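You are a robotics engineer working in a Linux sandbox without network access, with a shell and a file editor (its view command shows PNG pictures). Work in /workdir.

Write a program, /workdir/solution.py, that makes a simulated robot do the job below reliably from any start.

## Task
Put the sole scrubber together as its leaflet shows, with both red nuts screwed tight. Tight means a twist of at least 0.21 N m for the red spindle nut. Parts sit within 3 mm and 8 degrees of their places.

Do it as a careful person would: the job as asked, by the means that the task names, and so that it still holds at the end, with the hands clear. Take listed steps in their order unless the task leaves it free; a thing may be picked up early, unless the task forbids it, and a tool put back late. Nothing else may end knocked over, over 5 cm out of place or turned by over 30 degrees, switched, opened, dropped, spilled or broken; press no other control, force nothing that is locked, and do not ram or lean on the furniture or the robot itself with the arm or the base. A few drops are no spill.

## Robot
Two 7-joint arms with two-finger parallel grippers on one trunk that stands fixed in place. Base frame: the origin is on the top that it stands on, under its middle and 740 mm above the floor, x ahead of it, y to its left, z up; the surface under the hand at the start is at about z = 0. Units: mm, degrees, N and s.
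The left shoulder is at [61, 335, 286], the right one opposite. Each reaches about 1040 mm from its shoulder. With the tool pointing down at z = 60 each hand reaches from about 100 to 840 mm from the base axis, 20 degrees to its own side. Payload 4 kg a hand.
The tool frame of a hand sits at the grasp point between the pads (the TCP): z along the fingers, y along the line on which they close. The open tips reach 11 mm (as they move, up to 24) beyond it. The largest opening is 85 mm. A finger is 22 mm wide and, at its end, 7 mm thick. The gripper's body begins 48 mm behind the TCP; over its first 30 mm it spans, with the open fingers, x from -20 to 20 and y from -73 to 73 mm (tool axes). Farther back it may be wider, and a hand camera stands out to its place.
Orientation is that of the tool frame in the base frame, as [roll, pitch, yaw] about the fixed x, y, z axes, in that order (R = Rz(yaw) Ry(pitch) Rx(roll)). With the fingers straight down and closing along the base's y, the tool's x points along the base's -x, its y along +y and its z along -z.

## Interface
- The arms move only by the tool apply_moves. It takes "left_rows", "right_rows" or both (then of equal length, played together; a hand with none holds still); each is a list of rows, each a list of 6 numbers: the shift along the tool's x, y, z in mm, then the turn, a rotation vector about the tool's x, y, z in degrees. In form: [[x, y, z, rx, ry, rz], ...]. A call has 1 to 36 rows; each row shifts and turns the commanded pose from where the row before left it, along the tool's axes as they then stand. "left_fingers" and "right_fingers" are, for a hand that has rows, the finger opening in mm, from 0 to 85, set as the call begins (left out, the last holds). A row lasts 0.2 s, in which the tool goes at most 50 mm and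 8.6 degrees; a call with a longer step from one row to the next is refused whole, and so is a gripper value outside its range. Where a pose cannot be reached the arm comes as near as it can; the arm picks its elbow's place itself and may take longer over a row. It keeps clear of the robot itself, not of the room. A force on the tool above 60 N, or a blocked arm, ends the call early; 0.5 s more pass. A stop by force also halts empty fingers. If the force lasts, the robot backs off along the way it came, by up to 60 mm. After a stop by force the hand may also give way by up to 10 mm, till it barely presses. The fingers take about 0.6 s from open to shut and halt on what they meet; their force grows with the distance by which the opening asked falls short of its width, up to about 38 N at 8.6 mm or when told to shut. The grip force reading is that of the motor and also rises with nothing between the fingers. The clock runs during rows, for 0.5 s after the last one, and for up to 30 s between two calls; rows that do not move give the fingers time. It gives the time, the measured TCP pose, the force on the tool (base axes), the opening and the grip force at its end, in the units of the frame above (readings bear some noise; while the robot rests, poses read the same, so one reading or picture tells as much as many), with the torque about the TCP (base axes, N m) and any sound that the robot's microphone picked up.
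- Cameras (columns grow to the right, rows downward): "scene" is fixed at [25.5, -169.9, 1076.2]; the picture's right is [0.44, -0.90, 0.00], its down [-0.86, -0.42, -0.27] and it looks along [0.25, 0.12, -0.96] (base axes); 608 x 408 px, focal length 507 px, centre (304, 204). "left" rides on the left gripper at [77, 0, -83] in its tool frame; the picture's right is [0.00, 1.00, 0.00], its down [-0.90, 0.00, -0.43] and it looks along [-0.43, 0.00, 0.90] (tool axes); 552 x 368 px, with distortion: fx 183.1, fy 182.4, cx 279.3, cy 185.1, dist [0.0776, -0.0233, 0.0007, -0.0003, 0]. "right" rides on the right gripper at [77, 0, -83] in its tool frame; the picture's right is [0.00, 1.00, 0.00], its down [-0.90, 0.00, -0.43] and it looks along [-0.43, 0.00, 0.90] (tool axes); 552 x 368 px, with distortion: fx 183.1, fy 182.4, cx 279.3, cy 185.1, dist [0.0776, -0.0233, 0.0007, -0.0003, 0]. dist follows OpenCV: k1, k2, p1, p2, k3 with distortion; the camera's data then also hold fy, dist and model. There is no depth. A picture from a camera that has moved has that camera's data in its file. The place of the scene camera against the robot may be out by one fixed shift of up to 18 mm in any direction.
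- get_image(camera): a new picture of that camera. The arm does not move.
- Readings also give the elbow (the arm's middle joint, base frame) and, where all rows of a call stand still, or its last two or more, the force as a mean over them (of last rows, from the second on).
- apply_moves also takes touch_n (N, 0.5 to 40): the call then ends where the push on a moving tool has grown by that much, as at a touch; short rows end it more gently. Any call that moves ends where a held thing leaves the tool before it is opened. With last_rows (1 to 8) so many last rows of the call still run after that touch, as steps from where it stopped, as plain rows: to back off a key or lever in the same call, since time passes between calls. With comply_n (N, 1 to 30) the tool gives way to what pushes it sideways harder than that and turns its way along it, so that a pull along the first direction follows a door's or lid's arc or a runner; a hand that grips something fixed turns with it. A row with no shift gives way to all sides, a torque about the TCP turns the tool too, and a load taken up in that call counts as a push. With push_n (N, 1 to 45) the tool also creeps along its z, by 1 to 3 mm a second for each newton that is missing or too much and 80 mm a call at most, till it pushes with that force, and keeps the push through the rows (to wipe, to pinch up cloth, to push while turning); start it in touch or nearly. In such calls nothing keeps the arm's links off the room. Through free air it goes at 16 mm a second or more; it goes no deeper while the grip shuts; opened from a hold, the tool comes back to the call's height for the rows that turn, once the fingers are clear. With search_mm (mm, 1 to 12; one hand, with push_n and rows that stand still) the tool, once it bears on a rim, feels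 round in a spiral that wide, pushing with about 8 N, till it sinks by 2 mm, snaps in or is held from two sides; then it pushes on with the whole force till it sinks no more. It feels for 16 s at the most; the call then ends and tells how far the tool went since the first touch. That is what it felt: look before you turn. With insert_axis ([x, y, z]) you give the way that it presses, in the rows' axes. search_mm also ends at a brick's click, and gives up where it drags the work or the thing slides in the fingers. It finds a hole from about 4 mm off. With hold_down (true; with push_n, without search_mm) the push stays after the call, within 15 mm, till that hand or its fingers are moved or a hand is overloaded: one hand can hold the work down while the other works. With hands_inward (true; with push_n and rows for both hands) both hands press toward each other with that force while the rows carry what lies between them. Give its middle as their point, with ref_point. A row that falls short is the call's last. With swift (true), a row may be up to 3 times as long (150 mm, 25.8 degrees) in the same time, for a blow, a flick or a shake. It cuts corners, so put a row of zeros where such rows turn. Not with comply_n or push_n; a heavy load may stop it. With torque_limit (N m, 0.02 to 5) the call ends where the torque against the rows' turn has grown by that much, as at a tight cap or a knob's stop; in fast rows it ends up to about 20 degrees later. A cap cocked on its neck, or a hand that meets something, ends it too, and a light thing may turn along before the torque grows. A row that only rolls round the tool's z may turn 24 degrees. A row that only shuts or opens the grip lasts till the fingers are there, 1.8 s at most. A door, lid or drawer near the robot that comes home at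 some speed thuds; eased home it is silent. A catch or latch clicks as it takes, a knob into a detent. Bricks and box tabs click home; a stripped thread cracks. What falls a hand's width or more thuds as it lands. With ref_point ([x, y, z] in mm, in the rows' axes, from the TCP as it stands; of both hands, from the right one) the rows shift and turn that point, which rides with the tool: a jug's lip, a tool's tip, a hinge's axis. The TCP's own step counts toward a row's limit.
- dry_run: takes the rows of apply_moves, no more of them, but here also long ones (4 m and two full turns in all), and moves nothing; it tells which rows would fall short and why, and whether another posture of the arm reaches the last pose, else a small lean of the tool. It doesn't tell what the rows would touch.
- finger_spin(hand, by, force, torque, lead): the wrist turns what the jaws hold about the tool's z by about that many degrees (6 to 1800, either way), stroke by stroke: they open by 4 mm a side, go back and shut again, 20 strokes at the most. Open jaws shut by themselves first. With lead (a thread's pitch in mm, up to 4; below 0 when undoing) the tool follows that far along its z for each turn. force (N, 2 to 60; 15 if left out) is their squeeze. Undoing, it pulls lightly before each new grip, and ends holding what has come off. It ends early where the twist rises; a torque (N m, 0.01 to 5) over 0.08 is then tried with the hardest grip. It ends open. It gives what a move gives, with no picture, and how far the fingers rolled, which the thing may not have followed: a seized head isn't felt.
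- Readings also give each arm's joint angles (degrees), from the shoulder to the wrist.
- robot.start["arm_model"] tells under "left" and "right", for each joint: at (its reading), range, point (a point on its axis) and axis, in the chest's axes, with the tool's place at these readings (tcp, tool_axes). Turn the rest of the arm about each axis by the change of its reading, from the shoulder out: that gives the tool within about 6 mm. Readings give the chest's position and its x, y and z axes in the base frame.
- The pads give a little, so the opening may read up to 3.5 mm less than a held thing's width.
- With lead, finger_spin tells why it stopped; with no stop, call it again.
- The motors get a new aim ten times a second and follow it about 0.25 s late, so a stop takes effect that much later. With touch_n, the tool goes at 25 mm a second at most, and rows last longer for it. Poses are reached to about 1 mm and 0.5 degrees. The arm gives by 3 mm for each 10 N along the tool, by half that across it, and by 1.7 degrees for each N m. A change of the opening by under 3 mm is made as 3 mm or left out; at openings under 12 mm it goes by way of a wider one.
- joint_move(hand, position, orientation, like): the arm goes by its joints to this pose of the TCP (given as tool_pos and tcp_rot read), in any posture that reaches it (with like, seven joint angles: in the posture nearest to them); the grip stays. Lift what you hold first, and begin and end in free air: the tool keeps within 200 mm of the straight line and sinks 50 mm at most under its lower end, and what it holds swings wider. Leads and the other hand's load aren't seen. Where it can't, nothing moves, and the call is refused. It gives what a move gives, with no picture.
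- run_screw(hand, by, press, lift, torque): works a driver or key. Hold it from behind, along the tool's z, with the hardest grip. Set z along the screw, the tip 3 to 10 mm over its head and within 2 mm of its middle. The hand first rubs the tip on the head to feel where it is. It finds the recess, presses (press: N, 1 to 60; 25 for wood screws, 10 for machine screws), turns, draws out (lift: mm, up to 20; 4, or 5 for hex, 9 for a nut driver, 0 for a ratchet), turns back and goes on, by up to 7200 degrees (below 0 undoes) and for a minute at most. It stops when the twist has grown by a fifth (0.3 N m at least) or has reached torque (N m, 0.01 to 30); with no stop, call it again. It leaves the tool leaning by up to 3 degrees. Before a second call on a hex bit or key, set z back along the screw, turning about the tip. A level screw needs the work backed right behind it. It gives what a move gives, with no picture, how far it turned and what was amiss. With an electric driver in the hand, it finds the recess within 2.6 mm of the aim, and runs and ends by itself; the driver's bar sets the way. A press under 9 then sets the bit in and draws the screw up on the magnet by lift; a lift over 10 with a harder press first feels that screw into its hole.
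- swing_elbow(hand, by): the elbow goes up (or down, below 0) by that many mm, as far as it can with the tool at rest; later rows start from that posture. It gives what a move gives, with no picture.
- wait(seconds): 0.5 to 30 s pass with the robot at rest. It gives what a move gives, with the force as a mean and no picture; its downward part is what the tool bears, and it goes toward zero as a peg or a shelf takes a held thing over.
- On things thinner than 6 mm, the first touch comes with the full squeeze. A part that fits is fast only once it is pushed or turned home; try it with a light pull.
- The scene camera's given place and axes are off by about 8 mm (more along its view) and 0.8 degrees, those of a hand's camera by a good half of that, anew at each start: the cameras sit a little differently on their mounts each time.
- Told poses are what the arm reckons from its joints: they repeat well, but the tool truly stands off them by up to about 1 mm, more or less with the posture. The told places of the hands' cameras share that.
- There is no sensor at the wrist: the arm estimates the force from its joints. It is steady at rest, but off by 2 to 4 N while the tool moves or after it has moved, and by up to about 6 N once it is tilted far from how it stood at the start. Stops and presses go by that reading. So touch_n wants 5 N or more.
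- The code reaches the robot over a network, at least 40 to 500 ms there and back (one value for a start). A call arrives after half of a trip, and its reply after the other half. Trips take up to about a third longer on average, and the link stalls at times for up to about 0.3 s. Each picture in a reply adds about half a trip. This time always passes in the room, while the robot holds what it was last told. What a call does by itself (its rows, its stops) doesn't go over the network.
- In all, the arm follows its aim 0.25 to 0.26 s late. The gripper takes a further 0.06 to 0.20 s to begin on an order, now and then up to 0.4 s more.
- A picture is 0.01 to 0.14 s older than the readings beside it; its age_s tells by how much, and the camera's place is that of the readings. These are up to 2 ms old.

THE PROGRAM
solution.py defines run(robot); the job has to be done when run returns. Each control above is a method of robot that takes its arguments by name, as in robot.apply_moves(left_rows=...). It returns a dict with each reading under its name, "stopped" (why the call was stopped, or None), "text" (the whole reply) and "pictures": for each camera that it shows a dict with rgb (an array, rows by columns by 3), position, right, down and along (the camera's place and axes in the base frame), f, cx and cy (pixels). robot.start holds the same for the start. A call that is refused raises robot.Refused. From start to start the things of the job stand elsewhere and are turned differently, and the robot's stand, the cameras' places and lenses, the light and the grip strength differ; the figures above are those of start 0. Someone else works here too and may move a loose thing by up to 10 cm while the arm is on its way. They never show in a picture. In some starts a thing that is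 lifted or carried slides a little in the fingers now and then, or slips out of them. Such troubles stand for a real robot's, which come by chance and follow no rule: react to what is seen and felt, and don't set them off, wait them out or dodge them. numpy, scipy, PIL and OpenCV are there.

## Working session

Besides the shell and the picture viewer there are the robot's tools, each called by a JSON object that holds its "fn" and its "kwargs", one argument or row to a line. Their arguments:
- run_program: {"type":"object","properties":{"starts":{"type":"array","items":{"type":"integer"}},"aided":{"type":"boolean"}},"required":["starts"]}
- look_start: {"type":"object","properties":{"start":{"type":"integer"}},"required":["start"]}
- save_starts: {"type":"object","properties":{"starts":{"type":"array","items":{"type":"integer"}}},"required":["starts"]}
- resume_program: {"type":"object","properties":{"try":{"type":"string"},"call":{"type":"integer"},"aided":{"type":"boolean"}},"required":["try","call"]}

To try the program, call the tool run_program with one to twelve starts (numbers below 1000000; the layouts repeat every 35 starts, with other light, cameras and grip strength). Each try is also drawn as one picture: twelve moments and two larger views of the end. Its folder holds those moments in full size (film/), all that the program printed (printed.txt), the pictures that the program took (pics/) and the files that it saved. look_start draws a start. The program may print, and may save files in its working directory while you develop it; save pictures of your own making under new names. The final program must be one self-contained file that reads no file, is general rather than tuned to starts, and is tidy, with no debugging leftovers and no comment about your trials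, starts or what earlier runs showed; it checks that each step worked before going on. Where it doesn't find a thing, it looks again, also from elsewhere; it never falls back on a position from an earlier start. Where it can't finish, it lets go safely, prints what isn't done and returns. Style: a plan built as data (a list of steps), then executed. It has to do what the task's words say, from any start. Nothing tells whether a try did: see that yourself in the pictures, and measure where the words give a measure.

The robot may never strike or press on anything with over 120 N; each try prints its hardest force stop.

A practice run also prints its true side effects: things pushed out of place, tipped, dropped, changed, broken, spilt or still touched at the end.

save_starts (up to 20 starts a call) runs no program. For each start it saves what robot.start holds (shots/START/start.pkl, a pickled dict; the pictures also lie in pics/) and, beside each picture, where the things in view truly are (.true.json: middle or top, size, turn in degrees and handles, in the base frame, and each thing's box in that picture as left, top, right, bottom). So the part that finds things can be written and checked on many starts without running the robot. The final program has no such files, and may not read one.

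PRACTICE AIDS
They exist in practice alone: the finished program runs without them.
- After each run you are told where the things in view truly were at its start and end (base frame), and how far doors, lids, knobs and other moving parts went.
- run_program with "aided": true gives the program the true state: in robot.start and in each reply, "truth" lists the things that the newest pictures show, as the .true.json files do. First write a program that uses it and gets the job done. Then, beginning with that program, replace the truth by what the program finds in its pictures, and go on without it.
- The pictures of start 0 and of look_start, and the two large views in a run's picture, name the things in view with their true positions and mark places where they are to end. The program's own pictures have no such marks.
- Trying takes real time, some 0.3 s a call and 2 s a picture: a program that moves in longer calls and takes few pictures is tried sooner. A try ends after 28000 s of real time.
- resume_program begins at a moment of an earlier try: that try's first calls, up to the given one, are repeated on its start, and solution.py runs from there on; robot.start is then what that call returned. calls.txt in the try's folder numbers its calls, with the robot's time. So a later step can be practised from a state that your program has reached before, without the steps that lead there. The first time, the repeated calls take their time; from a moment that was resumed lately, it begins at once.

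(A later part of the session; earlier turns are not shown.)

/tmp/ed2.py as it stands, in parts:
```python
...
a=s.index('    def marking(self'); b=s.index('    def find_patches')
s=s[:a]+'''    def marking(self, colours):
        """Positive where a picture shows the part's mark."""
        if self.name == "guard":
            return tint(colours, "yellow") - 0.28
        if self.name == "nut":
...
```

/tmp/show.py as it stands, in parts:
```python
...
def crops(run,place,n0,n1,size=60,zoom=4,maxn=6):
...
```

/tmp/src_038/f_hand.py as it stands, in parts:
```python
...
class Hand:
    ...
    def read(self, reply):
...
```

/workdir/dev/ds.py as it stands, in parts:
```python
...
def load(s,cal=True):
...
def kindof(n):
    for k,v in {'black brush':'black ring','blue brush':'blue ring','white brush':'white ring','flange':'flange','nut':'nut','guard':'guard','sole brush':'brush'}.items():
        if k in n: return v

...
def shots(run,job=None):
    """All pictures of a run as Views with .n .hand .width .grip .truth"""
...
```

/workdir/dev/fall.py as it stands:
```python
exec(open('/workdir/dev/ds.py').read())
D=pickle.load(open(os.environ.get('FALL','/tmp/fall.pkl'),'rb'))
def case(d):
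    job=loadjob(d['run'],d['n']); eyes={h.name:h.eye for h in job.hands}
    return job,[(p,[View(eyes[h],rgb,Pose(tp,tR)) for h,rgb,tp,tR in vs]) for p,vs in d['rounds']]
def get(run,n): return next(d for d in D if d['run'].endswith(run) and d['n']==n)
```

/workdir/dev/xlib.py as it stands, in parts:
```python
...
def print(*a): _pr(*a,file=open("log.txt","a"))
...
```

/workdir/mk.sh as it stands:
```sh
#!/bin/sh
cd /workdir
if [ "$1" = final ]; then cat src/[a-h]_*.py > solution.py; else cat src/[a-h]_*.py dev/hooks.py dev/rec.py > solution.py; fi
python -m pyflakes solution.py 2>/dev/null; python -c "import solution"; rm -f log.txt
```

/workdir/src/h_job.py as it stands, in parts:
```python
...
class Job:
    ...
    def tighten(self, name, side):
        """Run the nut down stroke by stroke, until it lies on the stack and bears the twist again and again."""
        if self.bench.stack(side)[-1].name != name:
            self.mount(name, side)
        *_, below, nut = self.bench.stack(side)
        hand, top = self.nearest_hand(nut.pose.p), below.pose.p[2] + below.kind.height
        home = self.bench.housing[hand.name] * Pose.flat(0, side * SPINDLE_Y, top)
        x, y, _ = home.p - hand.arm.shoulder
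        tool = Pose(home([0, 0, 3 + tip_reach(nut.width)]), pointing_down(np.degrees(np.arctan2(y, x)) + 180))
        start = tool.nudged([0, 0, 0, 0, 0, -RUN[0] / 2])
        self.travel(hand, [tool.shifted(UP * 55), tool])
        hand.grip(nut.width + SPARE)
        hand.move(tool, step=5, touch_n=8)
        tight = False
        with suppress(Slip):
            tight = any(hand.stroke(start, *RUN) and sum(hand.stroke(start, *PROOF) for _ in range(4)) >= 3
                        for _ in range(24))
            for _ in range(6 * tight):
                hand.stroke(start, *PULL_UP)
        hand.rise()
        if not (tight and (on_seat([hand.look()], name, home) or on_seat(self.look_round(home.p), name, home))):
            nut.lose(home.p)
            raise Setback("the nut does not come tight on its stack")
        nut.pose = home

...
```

```bash
cd /workdir; sed -i 's/nut\.width/nut.kind.width/g' src/h_job.py; grep -n "nut.kind.width" src/*; for s in 105 106 107 108 110 111 112 113 114 115 116; do echo "-- $s"; grep -E "^!!|STOP|REFUSED|found|DRAG|update ch" runs/039_start$s/log.txt | cut -c1-170; done; echo; grep -n "mount flange 1" runs/039_start109/log.txt; tail -n +1 runs/039_start109/log.txt | awk '/mount flange 1/{c++} c>=2' | head -30 | cut -c1-200
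```

```text
src/h_job.py:320:        tool = Pose(home([0, 0, 3 + tip_reach(nut.kind.width)]), pointing_down(np.degrees(np.arctan2(y, x)) + 180))
src/h_job.py:323:        hand.grip(nut.kind.width + SPARE)
-- 105
!! #103 t=273.8 SETBACK in take: the fingers did not close well on the flange
!! #116 NOT ON SEAT flange 4
update changed [('flange', array([ 266., -347.])), ('flange', array([248., 153.])), ('brush', array([174., 174.])), ('black ring', array([160., -18.])), ('black ring', ar
#139  found (array([248.44, 153.47,   4.5 ]), array([0., 0., 1.]), array([-0.62,  0.78,  0.  ])) truth ([249.0, 153.0, 5.0], 127.0, 0)
#205 t=589.2 joint_move STOP stopped (right hand): the held thing left the tool; the commanded pose is now the measured one []
!! #206 t=590.6 SETBACK in travel: the black ring has slipped out of the fingers
!! #217 NOT ON SEAT black ring 4
update changed [('flange', array([ 266., -347.])), ('flange', array([248., 153.])), ('black ring', array([160., -18.])), ('black ring', array([ 368., -247.])), ('blue rin
#237  found (array([ 367.42, -247.13,    9.  ]), array([-0.,  0.,  1.]), array([ 0.25, -0.97, -0.  ])) truth ([367.0, -247.0, 9.0], 100.0, 180)
-- 106
#296 t=658.2 apply_moves STOP stopped in row 2 (right hand): the held thing left the tool; the commanded pose is now the measured one []
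!! #297 t=659.4 SETBACK in pick: the flange has slipped out of the fingers
!! #309 NOT ON SEAT flange 4
update changed [('flange', array([215., -15.])), ('flange', array([199., 212.])), ('guard', array([ 204., -239.])), ('guard', array([395., 219.])), ('nut', array([322., 2
#331  found (array([199.18, 211.61,   4.5 ]), array([-0.,  0.,  1.]), array([ 0.01,  1.  , -0.  ])) truth ([199.0, 212.0, 5.0], 139.0, 0)
-- 107
-- 108
!! #93 t=207.0 SETBACK in pick: the flange was not seen where it lay
!! #104 NOT ON SEAT flange 4
update changed [('flange', array([ 174., -282.])), ('brush', array([177.,  12.])), ('black ring', array([193., 122.])), ('black ring', array([ 193., -369.])), ('blue ring
#124  found (array([386.94, 168.73,   4.5 ]), array([-0.,  0.,  1.]), array([ 0.97,  0.25, -0.  ])) truth ([387.0, 169.0, 5.0], -167.0, 0)
-- 110
#75 t=172.4 apply_moves STOP stopped in row 4 (left hand): the held thing left the tool; the commanded pose is now the measured one ['heard: thud']
!! #76 t=173.6 SETBACK in pick: the flange has slipped out of the fingers
!! #86 NOT ON SEAT flange 4
update changed [('flange', array([ 438., -310.])), ('flange', array([203., 149.])), ('brush', array([245., -46.])), ('black ring', array([183., 241.])), ('black ring', ar
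#109  found (array([ 226.3, -175.7,    4.5]), array([0., 0., 1.]), array([-0.84, -0.54,  0.  ])) truth ([226.0, -176.0, 5.0], -144.0, 0)
#275 t=660.0 joint_move STOP stopped (left hand): the held thing left the tool; the commanded pose is now the measured one ['heard: thud']
!! #276 t=661.2 SETBACK in travel: the blue ring has slipped out of the fingers
!! #286 NOT ON SEAT blue ring 4
update changed [('flange', array([ 438., -310.])), ('blue ring', array([479., 309.])), ('white ring', array([596., 266.])), ('white ring', array([ 335., -290.])), ('flang
#308  found (array([478.92, 308.18,   9.  ]), array([-0.,  0.,  1.]), array([-0.93, -0.38, -0.  ])) truth ([479.0, 309.0, 9.0], 86.0, 180)
-- 111
!! #72 t=168.8 SETBACK in take: the fingers did not close well on the flange
!! #84 NOT ON SEAT flange 4
update changed [('flange', array([ 358., -308.])), ('flange', array([ 256., -111.])), ('brush', array([190., -12.])), ('black ring', array([ 257., -247.])), ('black ring'
#108  found (array([ 255.59, -110.5 ,    4.5 ]), array([0., 0., 1.]), array([-0.23, -0.97,  0.  ])) truth ([255.0, -112.0, 5.0], 78.0, 0)
-- 112
-- 113
-- 114
-- 115
-- 116

6:== #84 t=193.1 mount flange 1
13:== #100 t=223.9 mount flange 1
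102:== #692 t=1756.4 mount flange 1
121:== #811 t=2213.2 mount flange 1
140:== #919 t=2636.4 mount flange 1
143:== #931 t=2657.9 mount flange 1
162:== #1059 t=3198.4 mount flange 1
181:== #1178 t=3615.2 mount flange 1
199:== #1295 t=4033.6 mount flange 1
220:== #1430 t=4582.2 mount flange 1
238:== #1554 t=5065.6 mount flange 1
254:== #1675 t=5512.6 mount flange 1
271:== #1800 t=5969.9 mount flange 1
288:== #1939 t=6522.2 mount flange 1
== #100 t=223.9 mount flange 1
#100 look_round [428.02  59.79  56.  ]
!! #110 NOT ON SEAT flange 4
#110 search flange [ 198.15 -214.37  175.57]
#110 look_round [ 198.15 -214.37  175.57]
#125 look_round [ 230. -300.    0.]
#135 look_round [  90. -170.    0.]
#145 look_round [230.   0.   0.]
#155 look_round [ 500. -300.    0.]
#165 look_round [500.   0.   0.]
#175 look_round [ 90. 170.   0.]
  route 2
#190 look_round [230. 300.   0.]
#200 look_round [500. 300.   0.]
#210  found None truth None
pick right [310. 277.   0.] up [0. 0. 1.] axis None yaw 255 lean 0 spare 16.0 gap 14.2
  held #225 [308.59 276.36] 30.8 w 39.9 in tool [-0.05  0.   25.1 ] truth ([309.0, 277.0, 5.0], -149.0, 0)
  in: calls 5 foot 75.6 slid -0.2 seat [428.02  59.79  56.  ] 0 truth ([428.0, 60.0, 61.0], 180.0, 0)
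== #237 t=754.1 mount brush 0
pick right [210. -90.   0.] up [0. 0. 1.] axis 1 yaw 93 lean 10 spare 16.0 gap 11.1
  held #248 [208.74 -90.43] 92.9 w 46.8 in tool [-5.11  0.   38.19] truth ([208.0, -91.0, 16.0], 3.0, 0)
  slant [-17.68  17.68 138.  ]
  in: calls 5 foot 49.7 slid 0.2 seat [428.05 -20.21  50.  ] -180 truth ([427.0, -21.0, 66.0], 90.0, 0)
== #260 t=812.7 mount black ring -1
pick right [ 538. -295.    0.] up [0. 0. 1.] axis None yaw 255 lean 0 spare 16.0 gap 16.0
  held #271 [ 537.76 -294.75] -42.2 w 54.8 in tool [ 0.39  0.   23.7 ] truth ([538.0, -295.0, 9.0], 47.0, 0)
  in: calls 5 foot 75.3 slid 0.2 seat [ 428.07 -100.21   65.  ] -90 truth ([428.0, -100.0, 74.0], -1.0, 0)
== #283 t=866.5 mount black ring 1
pick right [137. 185.   0.] up [0. 0. 1.] axis None yaw 260 lean 0 spare 16.0 gap 18.4
  slant [ 50.   0. 100.]
```

```bash
cd /workdir; sed -n 1,13p runs/039_start109/log.txt | cut -c1-250; python dev/calls.py 039_start109 92 101 flange | cut -c1-330; grep -n "truth" runs/039_start109/log.txt | tail -5 | cut -c1-200; sed -n 92,125p runs/039_start109/log.txt | cut -c1-200
```

```text
survey {'right': (array([428.05, -20.21,   0.  ]), np.float64(0.02)), 'left': (array([429.19, -20.38,   0.  ]), np.float64(-0.13))} missing [] solids 7
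== #61 t=111.3 mount flange -1
pick left [507. 249.   0.] up [0. 0. 1.] axis None yaw 180 lean 0 spare 16.0 gap 16.1
  held #72 [507.48 248.66] -12.2 w 39.3 in tool [-0.48  0.   24.8 ] truth ([507.0, 249.0, 5.0], -102.0, 0)
  in: calls 5 foot 75.3 slid 0.5 seat [ 429.01 -100.38   56.  ] -90 truth ([428.0, -100.0, 61.0], -179.0, 0)
== #84 t=193.1 mount flange 1
pick left [ 171. -213.    0.] up [0. 0. 1.] axis None yaw 100 lean 0 spare 16.0 gap 23.7
  slant [ 25.   0. 100.]
  held #95 [ 172.5  -213.57] 42.3 w 39.3 in tool [-0.74  0.   25.2 ] truth ([172.0, -213.0, 5.0], 42.0, 0)
  slant [ 25.   0. 138.]
#99 t=222.6 joint_move STOP stopped (left hand): the held thing left the tool; the commanded pose is now the measured one []
!! #100 t=223.9 SETBACK in travel: the flange has slipped out of the fingers
== #100 t=223.9 mount flange 1
92 image left [([171.0, -213.0, 5.0], 42.0, 0)]
93 t=209.9 apply l 11 {'touch_n': 8} p [ 172.6 -213.2   25. ] r [-180.    0.  -80.] w 56.5 g 0.1 F [-1.7  0.1  1.7]   [([171.0, -213.0, 5.0], 42.0, 0)]
94 t=211.1 apply l 1 {'left_fingers': 28.0} p [ 172.6 -214.4   25.2] r [-180.    0.  -80.] w 39.3 g 24.6 F [-1.9 -0.2  0.8]   [([172.0, -213.0, 5.0], 42.0, 0)]
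95 image left [([172.0, -213.0, 5.0], 42.0, 0)]
96 t=212.5 apply l 1 {'touch_n': 20} p [ 172.7 -213.7   36.8] r [-180.    0.  -80.] w 39.3 g 24.7 F [ 0.3 -1.3 -0.7]   [([172.0, -212.0, 16.0], 42.0, 0)]
97 t=214.6 apply l 2 {'touch_n': 20} p [ 197.3 -214.6   62.7] r [-180.    0.  -80.] w 39.3 g 25.4 F [-2.2 -0.2 -1.3]   [([197.0, -213.0, 42.0], 42.0, 0)]
98 t=219.7 apply l 4 {'touch_n': 20} p [ 197.4 -213.8  175.4] r [-180.    0.  -80.] w 39.3 g 24.8 F [-0.5 -0.5 -1.4]   [([197.0, -212.0, 155.0], 42.0, 0)]
99 t=222.6 joint l   p [430.   60.1 205. ] r [180.   0. -33.] w 28.3 g 0.1 F [-1.1 -1.1  1. ] q [36. 26. -0. 93.  0. 62. -3.] goal [36. 26.  0. 93.  0. 62. -4.] stopped (left hand): the held thing left the tool; the commanded pose  [([392.0, 34.0, 70.0], -95.0, 88)]
100 t=223.9 apply l 1 {'left_fingers': 51.0} p [430.  60. 205.] r [180.   0. -33.] w 51.2 g 0.1 F [-1.1 -1.2  0.9]   [([397.0, 86.0, 70.0], 84.0, 90)]
101 t=225.3 apply l 1 {'left_fingers': 85.0} p [430.  60. 205.] r [180.   0. -33.] w 85.3 g 0.0 F [-1.1 -1.1  0.9]   [([397.0, 86.0, 70.0], 84.0, 90)]
236:#1554  found None truth None
252:#1675  found None truth None
269:#1800  found None truth None
286:#1939  found None truth None
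303:#2063  found None truth None
  slant [  0.  25. 100.]
  held #646 [ 479.33 -401.52] -28.0 w 54.8 in tool [ 0.25  0.   23.5 ] truth ([479.0, -402.0, 9.0], -27.0, 0)
  slant [  0.  25. 138.]
  in: calls 5 foot 100.9 slid 0.3 seat [428.02  59.79 101.  ] 0 truth ([428.0, 60.0, 110.0], 1.0, 0)
== #658 t=1674.4 mount flange -1
#658 look_round [ 428.07 -100.21  119.  ]
!! #669 NOT ON SEAT flange 4
pick right [ 305. -358.    0.] up [0. 0. 1.] axis None yaw 175 lean -10 spare 16.0 gap 43.8
  held #680 [ 304.18 -358.1 ] -24.4 w 39.9 in tool [ 2.94  0.   26.59] truth ([305.0, -358.0, 5.0], -25.0, 0)
  in: calls 5 foot 119.0 slid 0.2 seat [ 428.07 -100.21  119.  ] 0 truth ([428.0, -100.0, 124.0], 0.0, 0)
== #692 t=1756.4 mount flange 1
#692 look_round [428.02  59.79 119.  ]
!! #703 NOT ON SEAT flange 4
#703 search flange None
#703 look_round [230.   0.   0.]
#713 look_round [ 230. -300.    0.]
#723 look_round [230. 300.   0.]
#735 look_round [500.   0.   0.]
#745 look_round [ 500. -300.    0.]
  route 2
  route 2
#760 look_round [500. 300.   0.]
  route 2
  route 2
#774 look_round [  90. -170.    0.]
  route 2
#792 look_round [ 90. 170.   0.]
#811  found None truth None
!! #811 t=2213.2 SETBACK in mount: no flange was found
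== #811 t=2213.2 mount flange 1
#811 look_round [428.02  59.79 119.  ]
!! #820 NOT ON SEAT flange 4
#820 search flange None
#820 look_round [230.   0.   0.]
```

```bash
cd /workdir; cat /tmp/show.py; cat > /tmp/s1.py <<'E'
exec(open('/tmp/show.py').read())
crops('039_start109',np.array([396,84,70.]),100,180)
E
python /tmp/s1.py
```

```text
import sys; exec(open('/workdir/dev/ds.py').read())
def crops(run,place,n0,n1,size=60,zoom=4,maxn=6):
    job,V=shots(run); out=[]
    for v in V:
        if n0<=v.n<=n1:
            px=v.locate(np.array([[place]],float))[0,0]
            if 5<px[0]<547 and 5<px[1]<363:
                c=cv2.getRectSubPix(v.rgb,(size,size),(float(px[0]),float(px[1])))
                c=cv2.resize(c,None,fx=zoom,fy=zoom,interpolation=cv2.INTER_CUBIC)
                cv2.putText(c,f'{run[-2:]} {v.n}',(3,14),0,0.5,(255,0,255),1); out.append(c)
    out=out[:maxn]; out+=[np.zeros((size*zoom,size*zoom,3),np.uint8)]*(maxn-len(out))
    return np.hstack(out)
if __name__=='__main__':
    rows=[crops('036_start35',(522,124,33),866,901),crops('036_start45',(524,-9,26),560,585),crops('036_start51',(299,270,27),810,847),
      crops('036_start54',(469,-65,78),1003,1102),crops('036_start41',(239,-492,20),1440,1529),crops('036_start42',(520,-175,17),76,170)]
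    cv2.imwrite('/workdir/viz/a.png',np.vstack(rows)[...,::-1])
```

```bash
cd /workdir; cat > /tmp/s1.py <<'E'
import sys; src=open('/tmp/show.py').read().split("if __name__")[0]; exec(src)
job,V=shots('039_start109'); shots=lambda r:(job,V)
p=np.array([396,84,70.])
rows=[crops('039_start109',p,a,b,size=70,zoom=3) for a,b in ((100,135),(136,175),(690,745),(811,860))]
cv2.imwrite('/workdir/viz/a.png',np.vstack(rows)[...,::-1])
print([ (v.n,[ (t['centre'],t['yaw'],t['tilt']) for t in v.truth if 'flange' in t['name'] and t['tilt']>20]) for v in V if 100<v.n<112 or 690<v.n<705])
E
python /tmp/s1.py
```

```text
[(104, [([397.0, 86.0, 70.0], 84.0, 90)]), (106, [([397.0, 86.0, 70.0], 84.0, 90)]), (108, [([397.0, 86.0, 70.0], 84.0, 90)]), (110, [([397.0, 86.0, 70.0], 84.0, 90)]), (692, [([396.0, 84.0, 70.0], 87.0, 90)]), (696, [([396.0, 84.0, 70.0], 87.0, 90)]), (699, [([396.0, 84.0, 70.0], 87.0, 90)]), (701, [([396.0, 84.0, 70.0], 87.0, 90)]), (703, [([396.0, 84.0, 70.0], 87.0, 90)])]
```

View /workdir/viz/a.png

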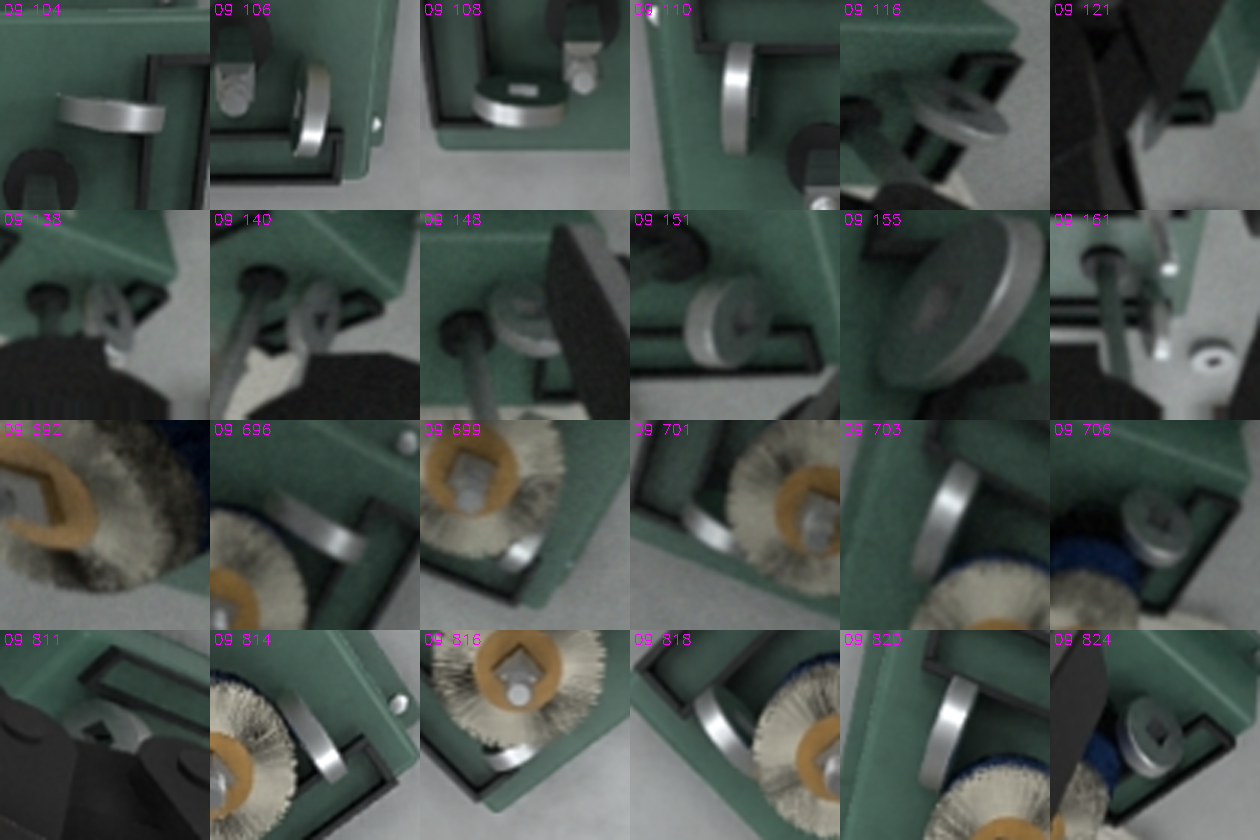

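```bash
cd /workdir; cat dev/mkfall.py; cat /tmp/f4.py; ls -la /tmp/fall*.pkl; ls runs | cut -c1-3 | uniq -c | tail -12; df -h /workdir | tail -1
```

```text
"""Dataset of searches: views of each look_round, the solids, and the truth of the lost part."""
exec(open('/workdir/dev/ds.py').read())
import re
out=[]
for run in sorted(os.path.basename(d) for pat in sys.argv[2:] for d in glob.glob('/workdir/runs/'+pat)):
    L=open(f'/workdir/runs/{run}/log.txt').read().split('\n'); S=[]; cur=None
    for l in L:
        if m:=re.match(r'#(\d+) search ([a-z ]+?) (\[.*\]|None)',l): cur=dict(n0=int(m[1]),name=m[2],rounds=[]); S.append(cur)
        elif (m:=re.match(r'#(\d+) look_round \[(.*)\]',l)) and cur: cur['rounds'].append((int(m[1]),np.array(m[2].split(),float)))
        elif (m:=re.match(r'#(\d+)  found',l)) and cur: cur['n1']=int(m[1]); cur=None
    if not S: continue
    _,V=shots(run); seen=set()
    for s in S:
        if 'n1' not in s: continue
        job=loadjob(run,s['n0']); b=job.bench; name=s['name']
        vs=[v for v in V if s['n0']<v.n<=s['n1']]
        T={tuple(t['centre']):t for v in vs for t in v.truth if kindof(t['name'])==name}
        known=[p.pose(p.kind.middle) for p in b.parts if p.pose and p.name==name]
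        T=[t for c,t in T.items() if all(np.linalg.norm(k-c)>6 for k in known)]
        key=(name,tuple(T[0]['centre']) if T else None)
        if key in seen: continue
        seen.add(key)
        ends=[r[0] for r in s['rounds']][1:]+[s['n1']]
        rounds=[(p,[(v.hand,v.rgb,v.tool.p,v.tool.R) for v in vs if a<v.n<=e]) for (a,p),e in zip(s['rounds'],ends)]
        out.append(dict(run=run,n=s['n0'],name=name,truth=T,rounds=rounds)); print(run,s['n0'],name,[(t['centre'],t['tilt']) for t in T],len(rounds),flush=True)
pickle.dump(out,open(sys.argv[1],'wb'))
exec(open('/workdir/dev/fall.py').read())
from multiprocessing import Pool
def one(d):
    if not d['truth']: return ''
    t=d['truth'][0]; c=np.array(t['centre']); name=d['name']; kind=KINDS[name]
    if os.environ.get('HARD') and (t['tilt']<3 or (kind.period==90 and t['tilt']>177)) and c[2]<35: return ''
    job,R=case(d); t0=time.time(); S=job.bench.solids(job.hands[0],spindles=()); P=None
    K=[p.pose for p in job.bench.parts if p.pose and p.kind.slabs==kind.slabs]
    for i,(place,V) in enumerate(R):
        P=len(V)>1 and next(spot_lost(V,name,*area(place,260),S,K),None)
        if P:
            m=P(kind.middle)
            if i+1<len(R) and np.linalg.norm((R[i+1][0]-m)[:2])<70: P=next(spot_lost(showing(V,m)+R[i+1][1],name,*area(m,60),S,K),P)
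            break
    head=f"{d['run'][-2:]} {d['n']} {name} {c} {t['tilt']} round {i}/{len(R)} {time.time()-t0:.0f}s"
    if not P: return 'BAD '+head+' none'
    e=min((P(kind.middle)-u['centre'] for u in d['truth']),key=np.linalg.norm); tilt=np.degrees(np.arccos(np.clip(P.R[2,2],-1,1))); tt=min(t['tilt'],180-t['tilt']) if kind.period==90 else t['tilt']
    return ('BAD ' if np.linalg.norm(e)>4 or abs(tilt-tt)>12 else 'ok  ')+head+f' err {e.round(1)} tilt {tilt:.0f} z {P.R[:,2].round(1)}'
if __name__=='__main__':
    cv2.setNumThreads(1)
    with Pool(2) as p:
        n=0
        for l in p.imap(one,[d for d in D if len(sys.argv)<2 or d['name'].split()[-1] in sys.argv[1]]):
            n+=l.startswith('ok')
            if l.startswith('BAD') or (l and 'round 0' not in l): print(l,flush=True)
        print(n,'ok')
-rw-r--r-- 1 agent agent 503587098 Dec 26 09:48 /tmp/fall.pkl
-rw-r--r-- 1 agent agent 852917584 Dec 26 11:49 /tmp/fall2.pkl
      1 028
      1 029
      1 030
     12 031
      1 032
     12 033
      1 034
     12 035
     12 036
     12 037
     10 038
     12 039
/dev/vda        252G   16G   66G  20% /
```

```bash
cd /workdir; cat > /tmp/l1.py <<'E'
exec(open('/workdir/dev/ds.py').read())
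import re,collections
def recs(d):
    f=open(d+'/rec.pkl','rb')
    while True:
        try: yield pickle.load(f)
        except EOFError: return
rows=[]
for d in sorted(glob.glob('/workdir/runs/0[23]*')):
    if not os.path.exists(d+'/rec.pkl') or not os.path.exists(d+'/log.txt'): continue
    log=open(d+'/log.txt').read()
    ev=[(int(m[2]),m[1],'slip') for m in re.finditer(r'()!! #(\d+) t=\S+ SETBACK in \w+: the (?:[\w ]+) has slipped',log)]
    names=[m[1] for m in re.finditer(r'SETBACK in \w+: the ([\w ]+) has slipped',log)]
    if not ev: continue
    drop={int(m[1]) for m in re.finditer(r'#(\d+) DROP',log)}
    R=[(n,kw,r and isinstance(r,dict) and {k:r.get(k) for k in ('truth','left_tool_pos','right_tool_pos')}) for n,kw,r in recs(d)]
    for (n0,_,_),name in zip(ev,names):
        real=not any(0<=n0-x<4 for x in drop)
        # poses before and after
        def T(a,b):
            out={}
            for n,kw,r in R[max(a,0):b]:
                if r and r['truth']:
                    for t in r['truth']:
                        if kindof(t['name'])==name: out[tuple(t['centre'])]=t
            return out
        bef=T(0,n0-3); aft=T(n0+2,n0+30)
        new=[t for c,t in aft.items() if all(np.linalg.norm(np.array(c)-b)>4 for b in bef) and t['centre'][2]<165]
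        call=R[n0-1][0] if R[n0-1][0]!='apply_moves' or 1 else ''
        rows.append((d[-12:],n0,name,real,call,[(t['centre'],t['tilt']) for t in new][:1]))
pickle.dump(rows,open('/tmp/rows.pkl','wb'))
for r in rows:
    if r[3]: print(*r)
print(len(rows))
E
python /tmp/l1.py
```

```text
/020_start18 105 flange True apply_moves [([204.0, 176.0, 5.0], 180)]
s/020_start2 113 flange True apply_moves [([215.0, 59.0, 14.0], 0)]
s/020_start8 140 black ring True apply_moves [([280.0, 150.0, 19.0], 0)]
s/020_start8 328 flange True apply_moves [([91.0, -483.0, 5.0], 0)]
/021_start39 339 flange True apply_moves []
/021_start48 295 guard True apply_moves [([287.0, -99.0, 7.0], 99)]
/021_start48 423 nut True apply_moves [([196.0, -222.0, 7.0], 0)]
s/021_start8 360 guard True apply_moves [([364.0, -440.0, 7.0], 99)]
s/021_start8 391 guard True apply_moves [([365.0, -440.0, 17.0], 98)]
s/021_start9 435 nut True apply_moves [([326.0, 228.0, 7.0], 180)]
/027_start11 78 flange True apply_moves [([501.0, -231.0, 5.0], 0)]
/027_start18 322 flange True apply_moves [([248.0, -124.0, 5.0], 0)]
/027_start18 578 nut True apply_moves [([258.0, -367.0, 7.0], 0)]
s/027_start2 167 black ring True apply_moves [([118.0, 143.0, 19.0], 0)]
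s/027_start3 165 brush True apply_moves [([176.0, 10.0, 26.0], 0)]
/027_start48 74 flange True apply_moves [([226.0, -32.0, 5.0], 0)]
/027_start48 321 guard True apply_moves [([449.0, 259.0, 41.0], 0)]
/027_start48 347 guard True apply_moves [([222.0, 6.0, 41.0], 0)]
/027_start48 407 nut True apply_moves [([194.0, -180.0, 7.0], 180)]
/031_start48 75 flange True apply_moves [([376.0, -93.0, 60.0], 164)]
/031_start48 245 blue ring True apply_moves [([564.0, 309.0, 19.0], 0)]
s/031_start6 119 brush True apply_moves [([122.0, 14.0, 25.0], 98)]
s/031_start6 323 brush True apply_moves [([246.0, -84.0, 16.0], 0)]
s/031_start8 509 nut True apply_moves [([302.0, 25.0, 7.0], 180)]
s/031_start9 271 flange True apply_moves [([349.0, 111.0, 5.0], 0)]
s/033_start1 121 brush True apply_moves [([460.0, -280.0, 16.0], 0)]
/033_start11 330 flange True apply_moves []
/033_start11 424 flange True apply_moves [([483.0, -75.0, 55.0], 180)]
/033_start11 546 flange True dry_run [([239.0, 76.0, 5.0], 180)]
s/033_start3 102 flange True apply_moves [([400.0, 246.0, 5.0], 0)]
/035_start11 232 blue ring True joint_move [([215.0, -489.0, 27.0], 94)]
/035_start13 379 guard True apply_moves []
/035_start18 385 flange True apply_moves [([352.0, -419.0, 5.0], 180)]
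/035_start18 469 guard True apply_moves [([227.0, 203.0, 7.0], 99)]
/035_start36 350 flange True apply_moves []
/035_start36 494 guard True joint_move [([161.0, -149.0, 7.0], 99)]
/035_start36 574 guard True apply_moves [([259.0, -108.0, 45.0], 90)]
/035_start37 129 brush True apply_moves [([231.0, -95.0, 16.0], 0)]
/035_start37 461 guard True apply_moves [([270.0, 344.0, 31.0], 0)]
/035_start46 204 blue ring True apply_moves [([546.0, 261.0, 9.0], 0)]
s/035_start6 355 guard True apply_moves []
s/035_start6 394 guard True joint_move [([206.0, -271.0, 7.0], 99)]
s/035_start8 253 white ring True apply_moves [([509.0, -463.0, 9.0], 0)]
/036_start41 118 flange True joint_move [([320.0, 60.0, 5.0], 0)]
/036_start41 189 flange True apply_moves [([239.0, -490.0, 20.0], 78)]
/036_start41 476 black ring True joint_move [([218.0, 150.0, 9.0], 0)]
/036_start41 624 blue ring True joint_move [([428.0, -339.0, 9.0], 180)]
/036_start41 693 blue ring True joint_move [([281.0, 127.0, 9.0], 180)]
/036_start42 1195 blue ring True apply_moves []
/036_start45 104 flange True joint_move [([321.0, 19.0, 5.0], 0)]
/036_start47 931 guard True joint_move [([309.0, -76.0, 7.0], 99)]
/036_start52 373 blue ring True apply_moves []
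/036_start52 673 flange True apply_moves []
/036_start54 702 black ring True apply_moves [([381.0, 222.0, 9.0], 0)]
/037_start36 421 white ring True apply_moves [([401.0, -378.0, 9.0], 0)]
/037_start37 134 flange True apply_moves [([266.0, -302.0, 5.0], 0)]
/037_start37 482 black ring True apply_moves [([226.0, 52.0, 9.0], 0)]
/037_start37 900 flange True apply_moves []
/037_start41 681 guard True apply_moves []
/037_start41 728 guard True apply_moves [([434.0, 201.0, 7.0], 99)]
/037_start45 424 black ring True apply_moves [([188.0, 289.0, 9.0], 0)]
/037_start45 556 blue ring True apply_moves []
/037_start47 924 guard True apply_moves [([260.0, -185.0, 7.0], 99)]
/037_start54 890 guard True joint_move [([277.0, -270.0, 7.0], 99)]
/038_start70 205 guard True apply_moves [([465.0, 318.0, 7.0], 99)]
/038_start72 277 guard True apply_moves [([285.0, 360.0, 31.0], 0)]
/038_start72 642 guard True apply_moves []
/038_start77 391 guard True joint_move [([351.0, -322.0, 7.0], 99)]
/038_start77 790 nut True joint_move [([501.0, -324.0, 7.0], 180)]
/038_start77 1179 nut True joint_move [([460.0, -358.0, 7.0], 0)]
/038_start79 345 guard True joint_move [([262.0, 96.0, 23.0], 97)]
039_start105 206 black ring True joint_move [([367.0, -247.0, 9.0], 180)]
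039_start106 297 flange True apply_moves [([199.0, 212.0, 5.0], 0)]
039_start109 100 flange True joint_move [([397.0, 86.0, 70.0], 90)]
039_start110 76 flange True apply_moves []
039_start110 276 blue ring True joint_move [([479.0, 309.0, 9.0], 180)]
277
```

```bash
cd /workdir; ./mk.sh; cat dev/fall.py; (nohup sh -c 'python dev/mkfall.py /tmp/fall3.pkl "039_*" "031_start48" "033_start11" "035_start11" > /tmp/mk3.txt 2>&1; for f in fall fall2 fall3; do HARD=1 FALL=/tmp/$f.pkl nice python /tmp/f4.py ring,flange > /tmp/ev_$f.txt 2>&1; done' >/dev/null 2>&1 &)
```

```text
exec(open('/workdir/dev/ds.py').read())
D=pickle.load(open(os.environ.get('FALL','/tmp/fall.pkl'),'rb'))
def case(d):
    job=loadjob(d['run'],d['n']); eyes={h.name:h.eye for h in job.hands}
    return job,[(p,[View(eyes[h],rgb,Pose(tp,tR)) for h,rgb,tp,tR in vs]) for p,vs in d['rounds']]
def get(run,n): return next(d for d in D if d['run'].endswith(run) and d['n']==n)
```

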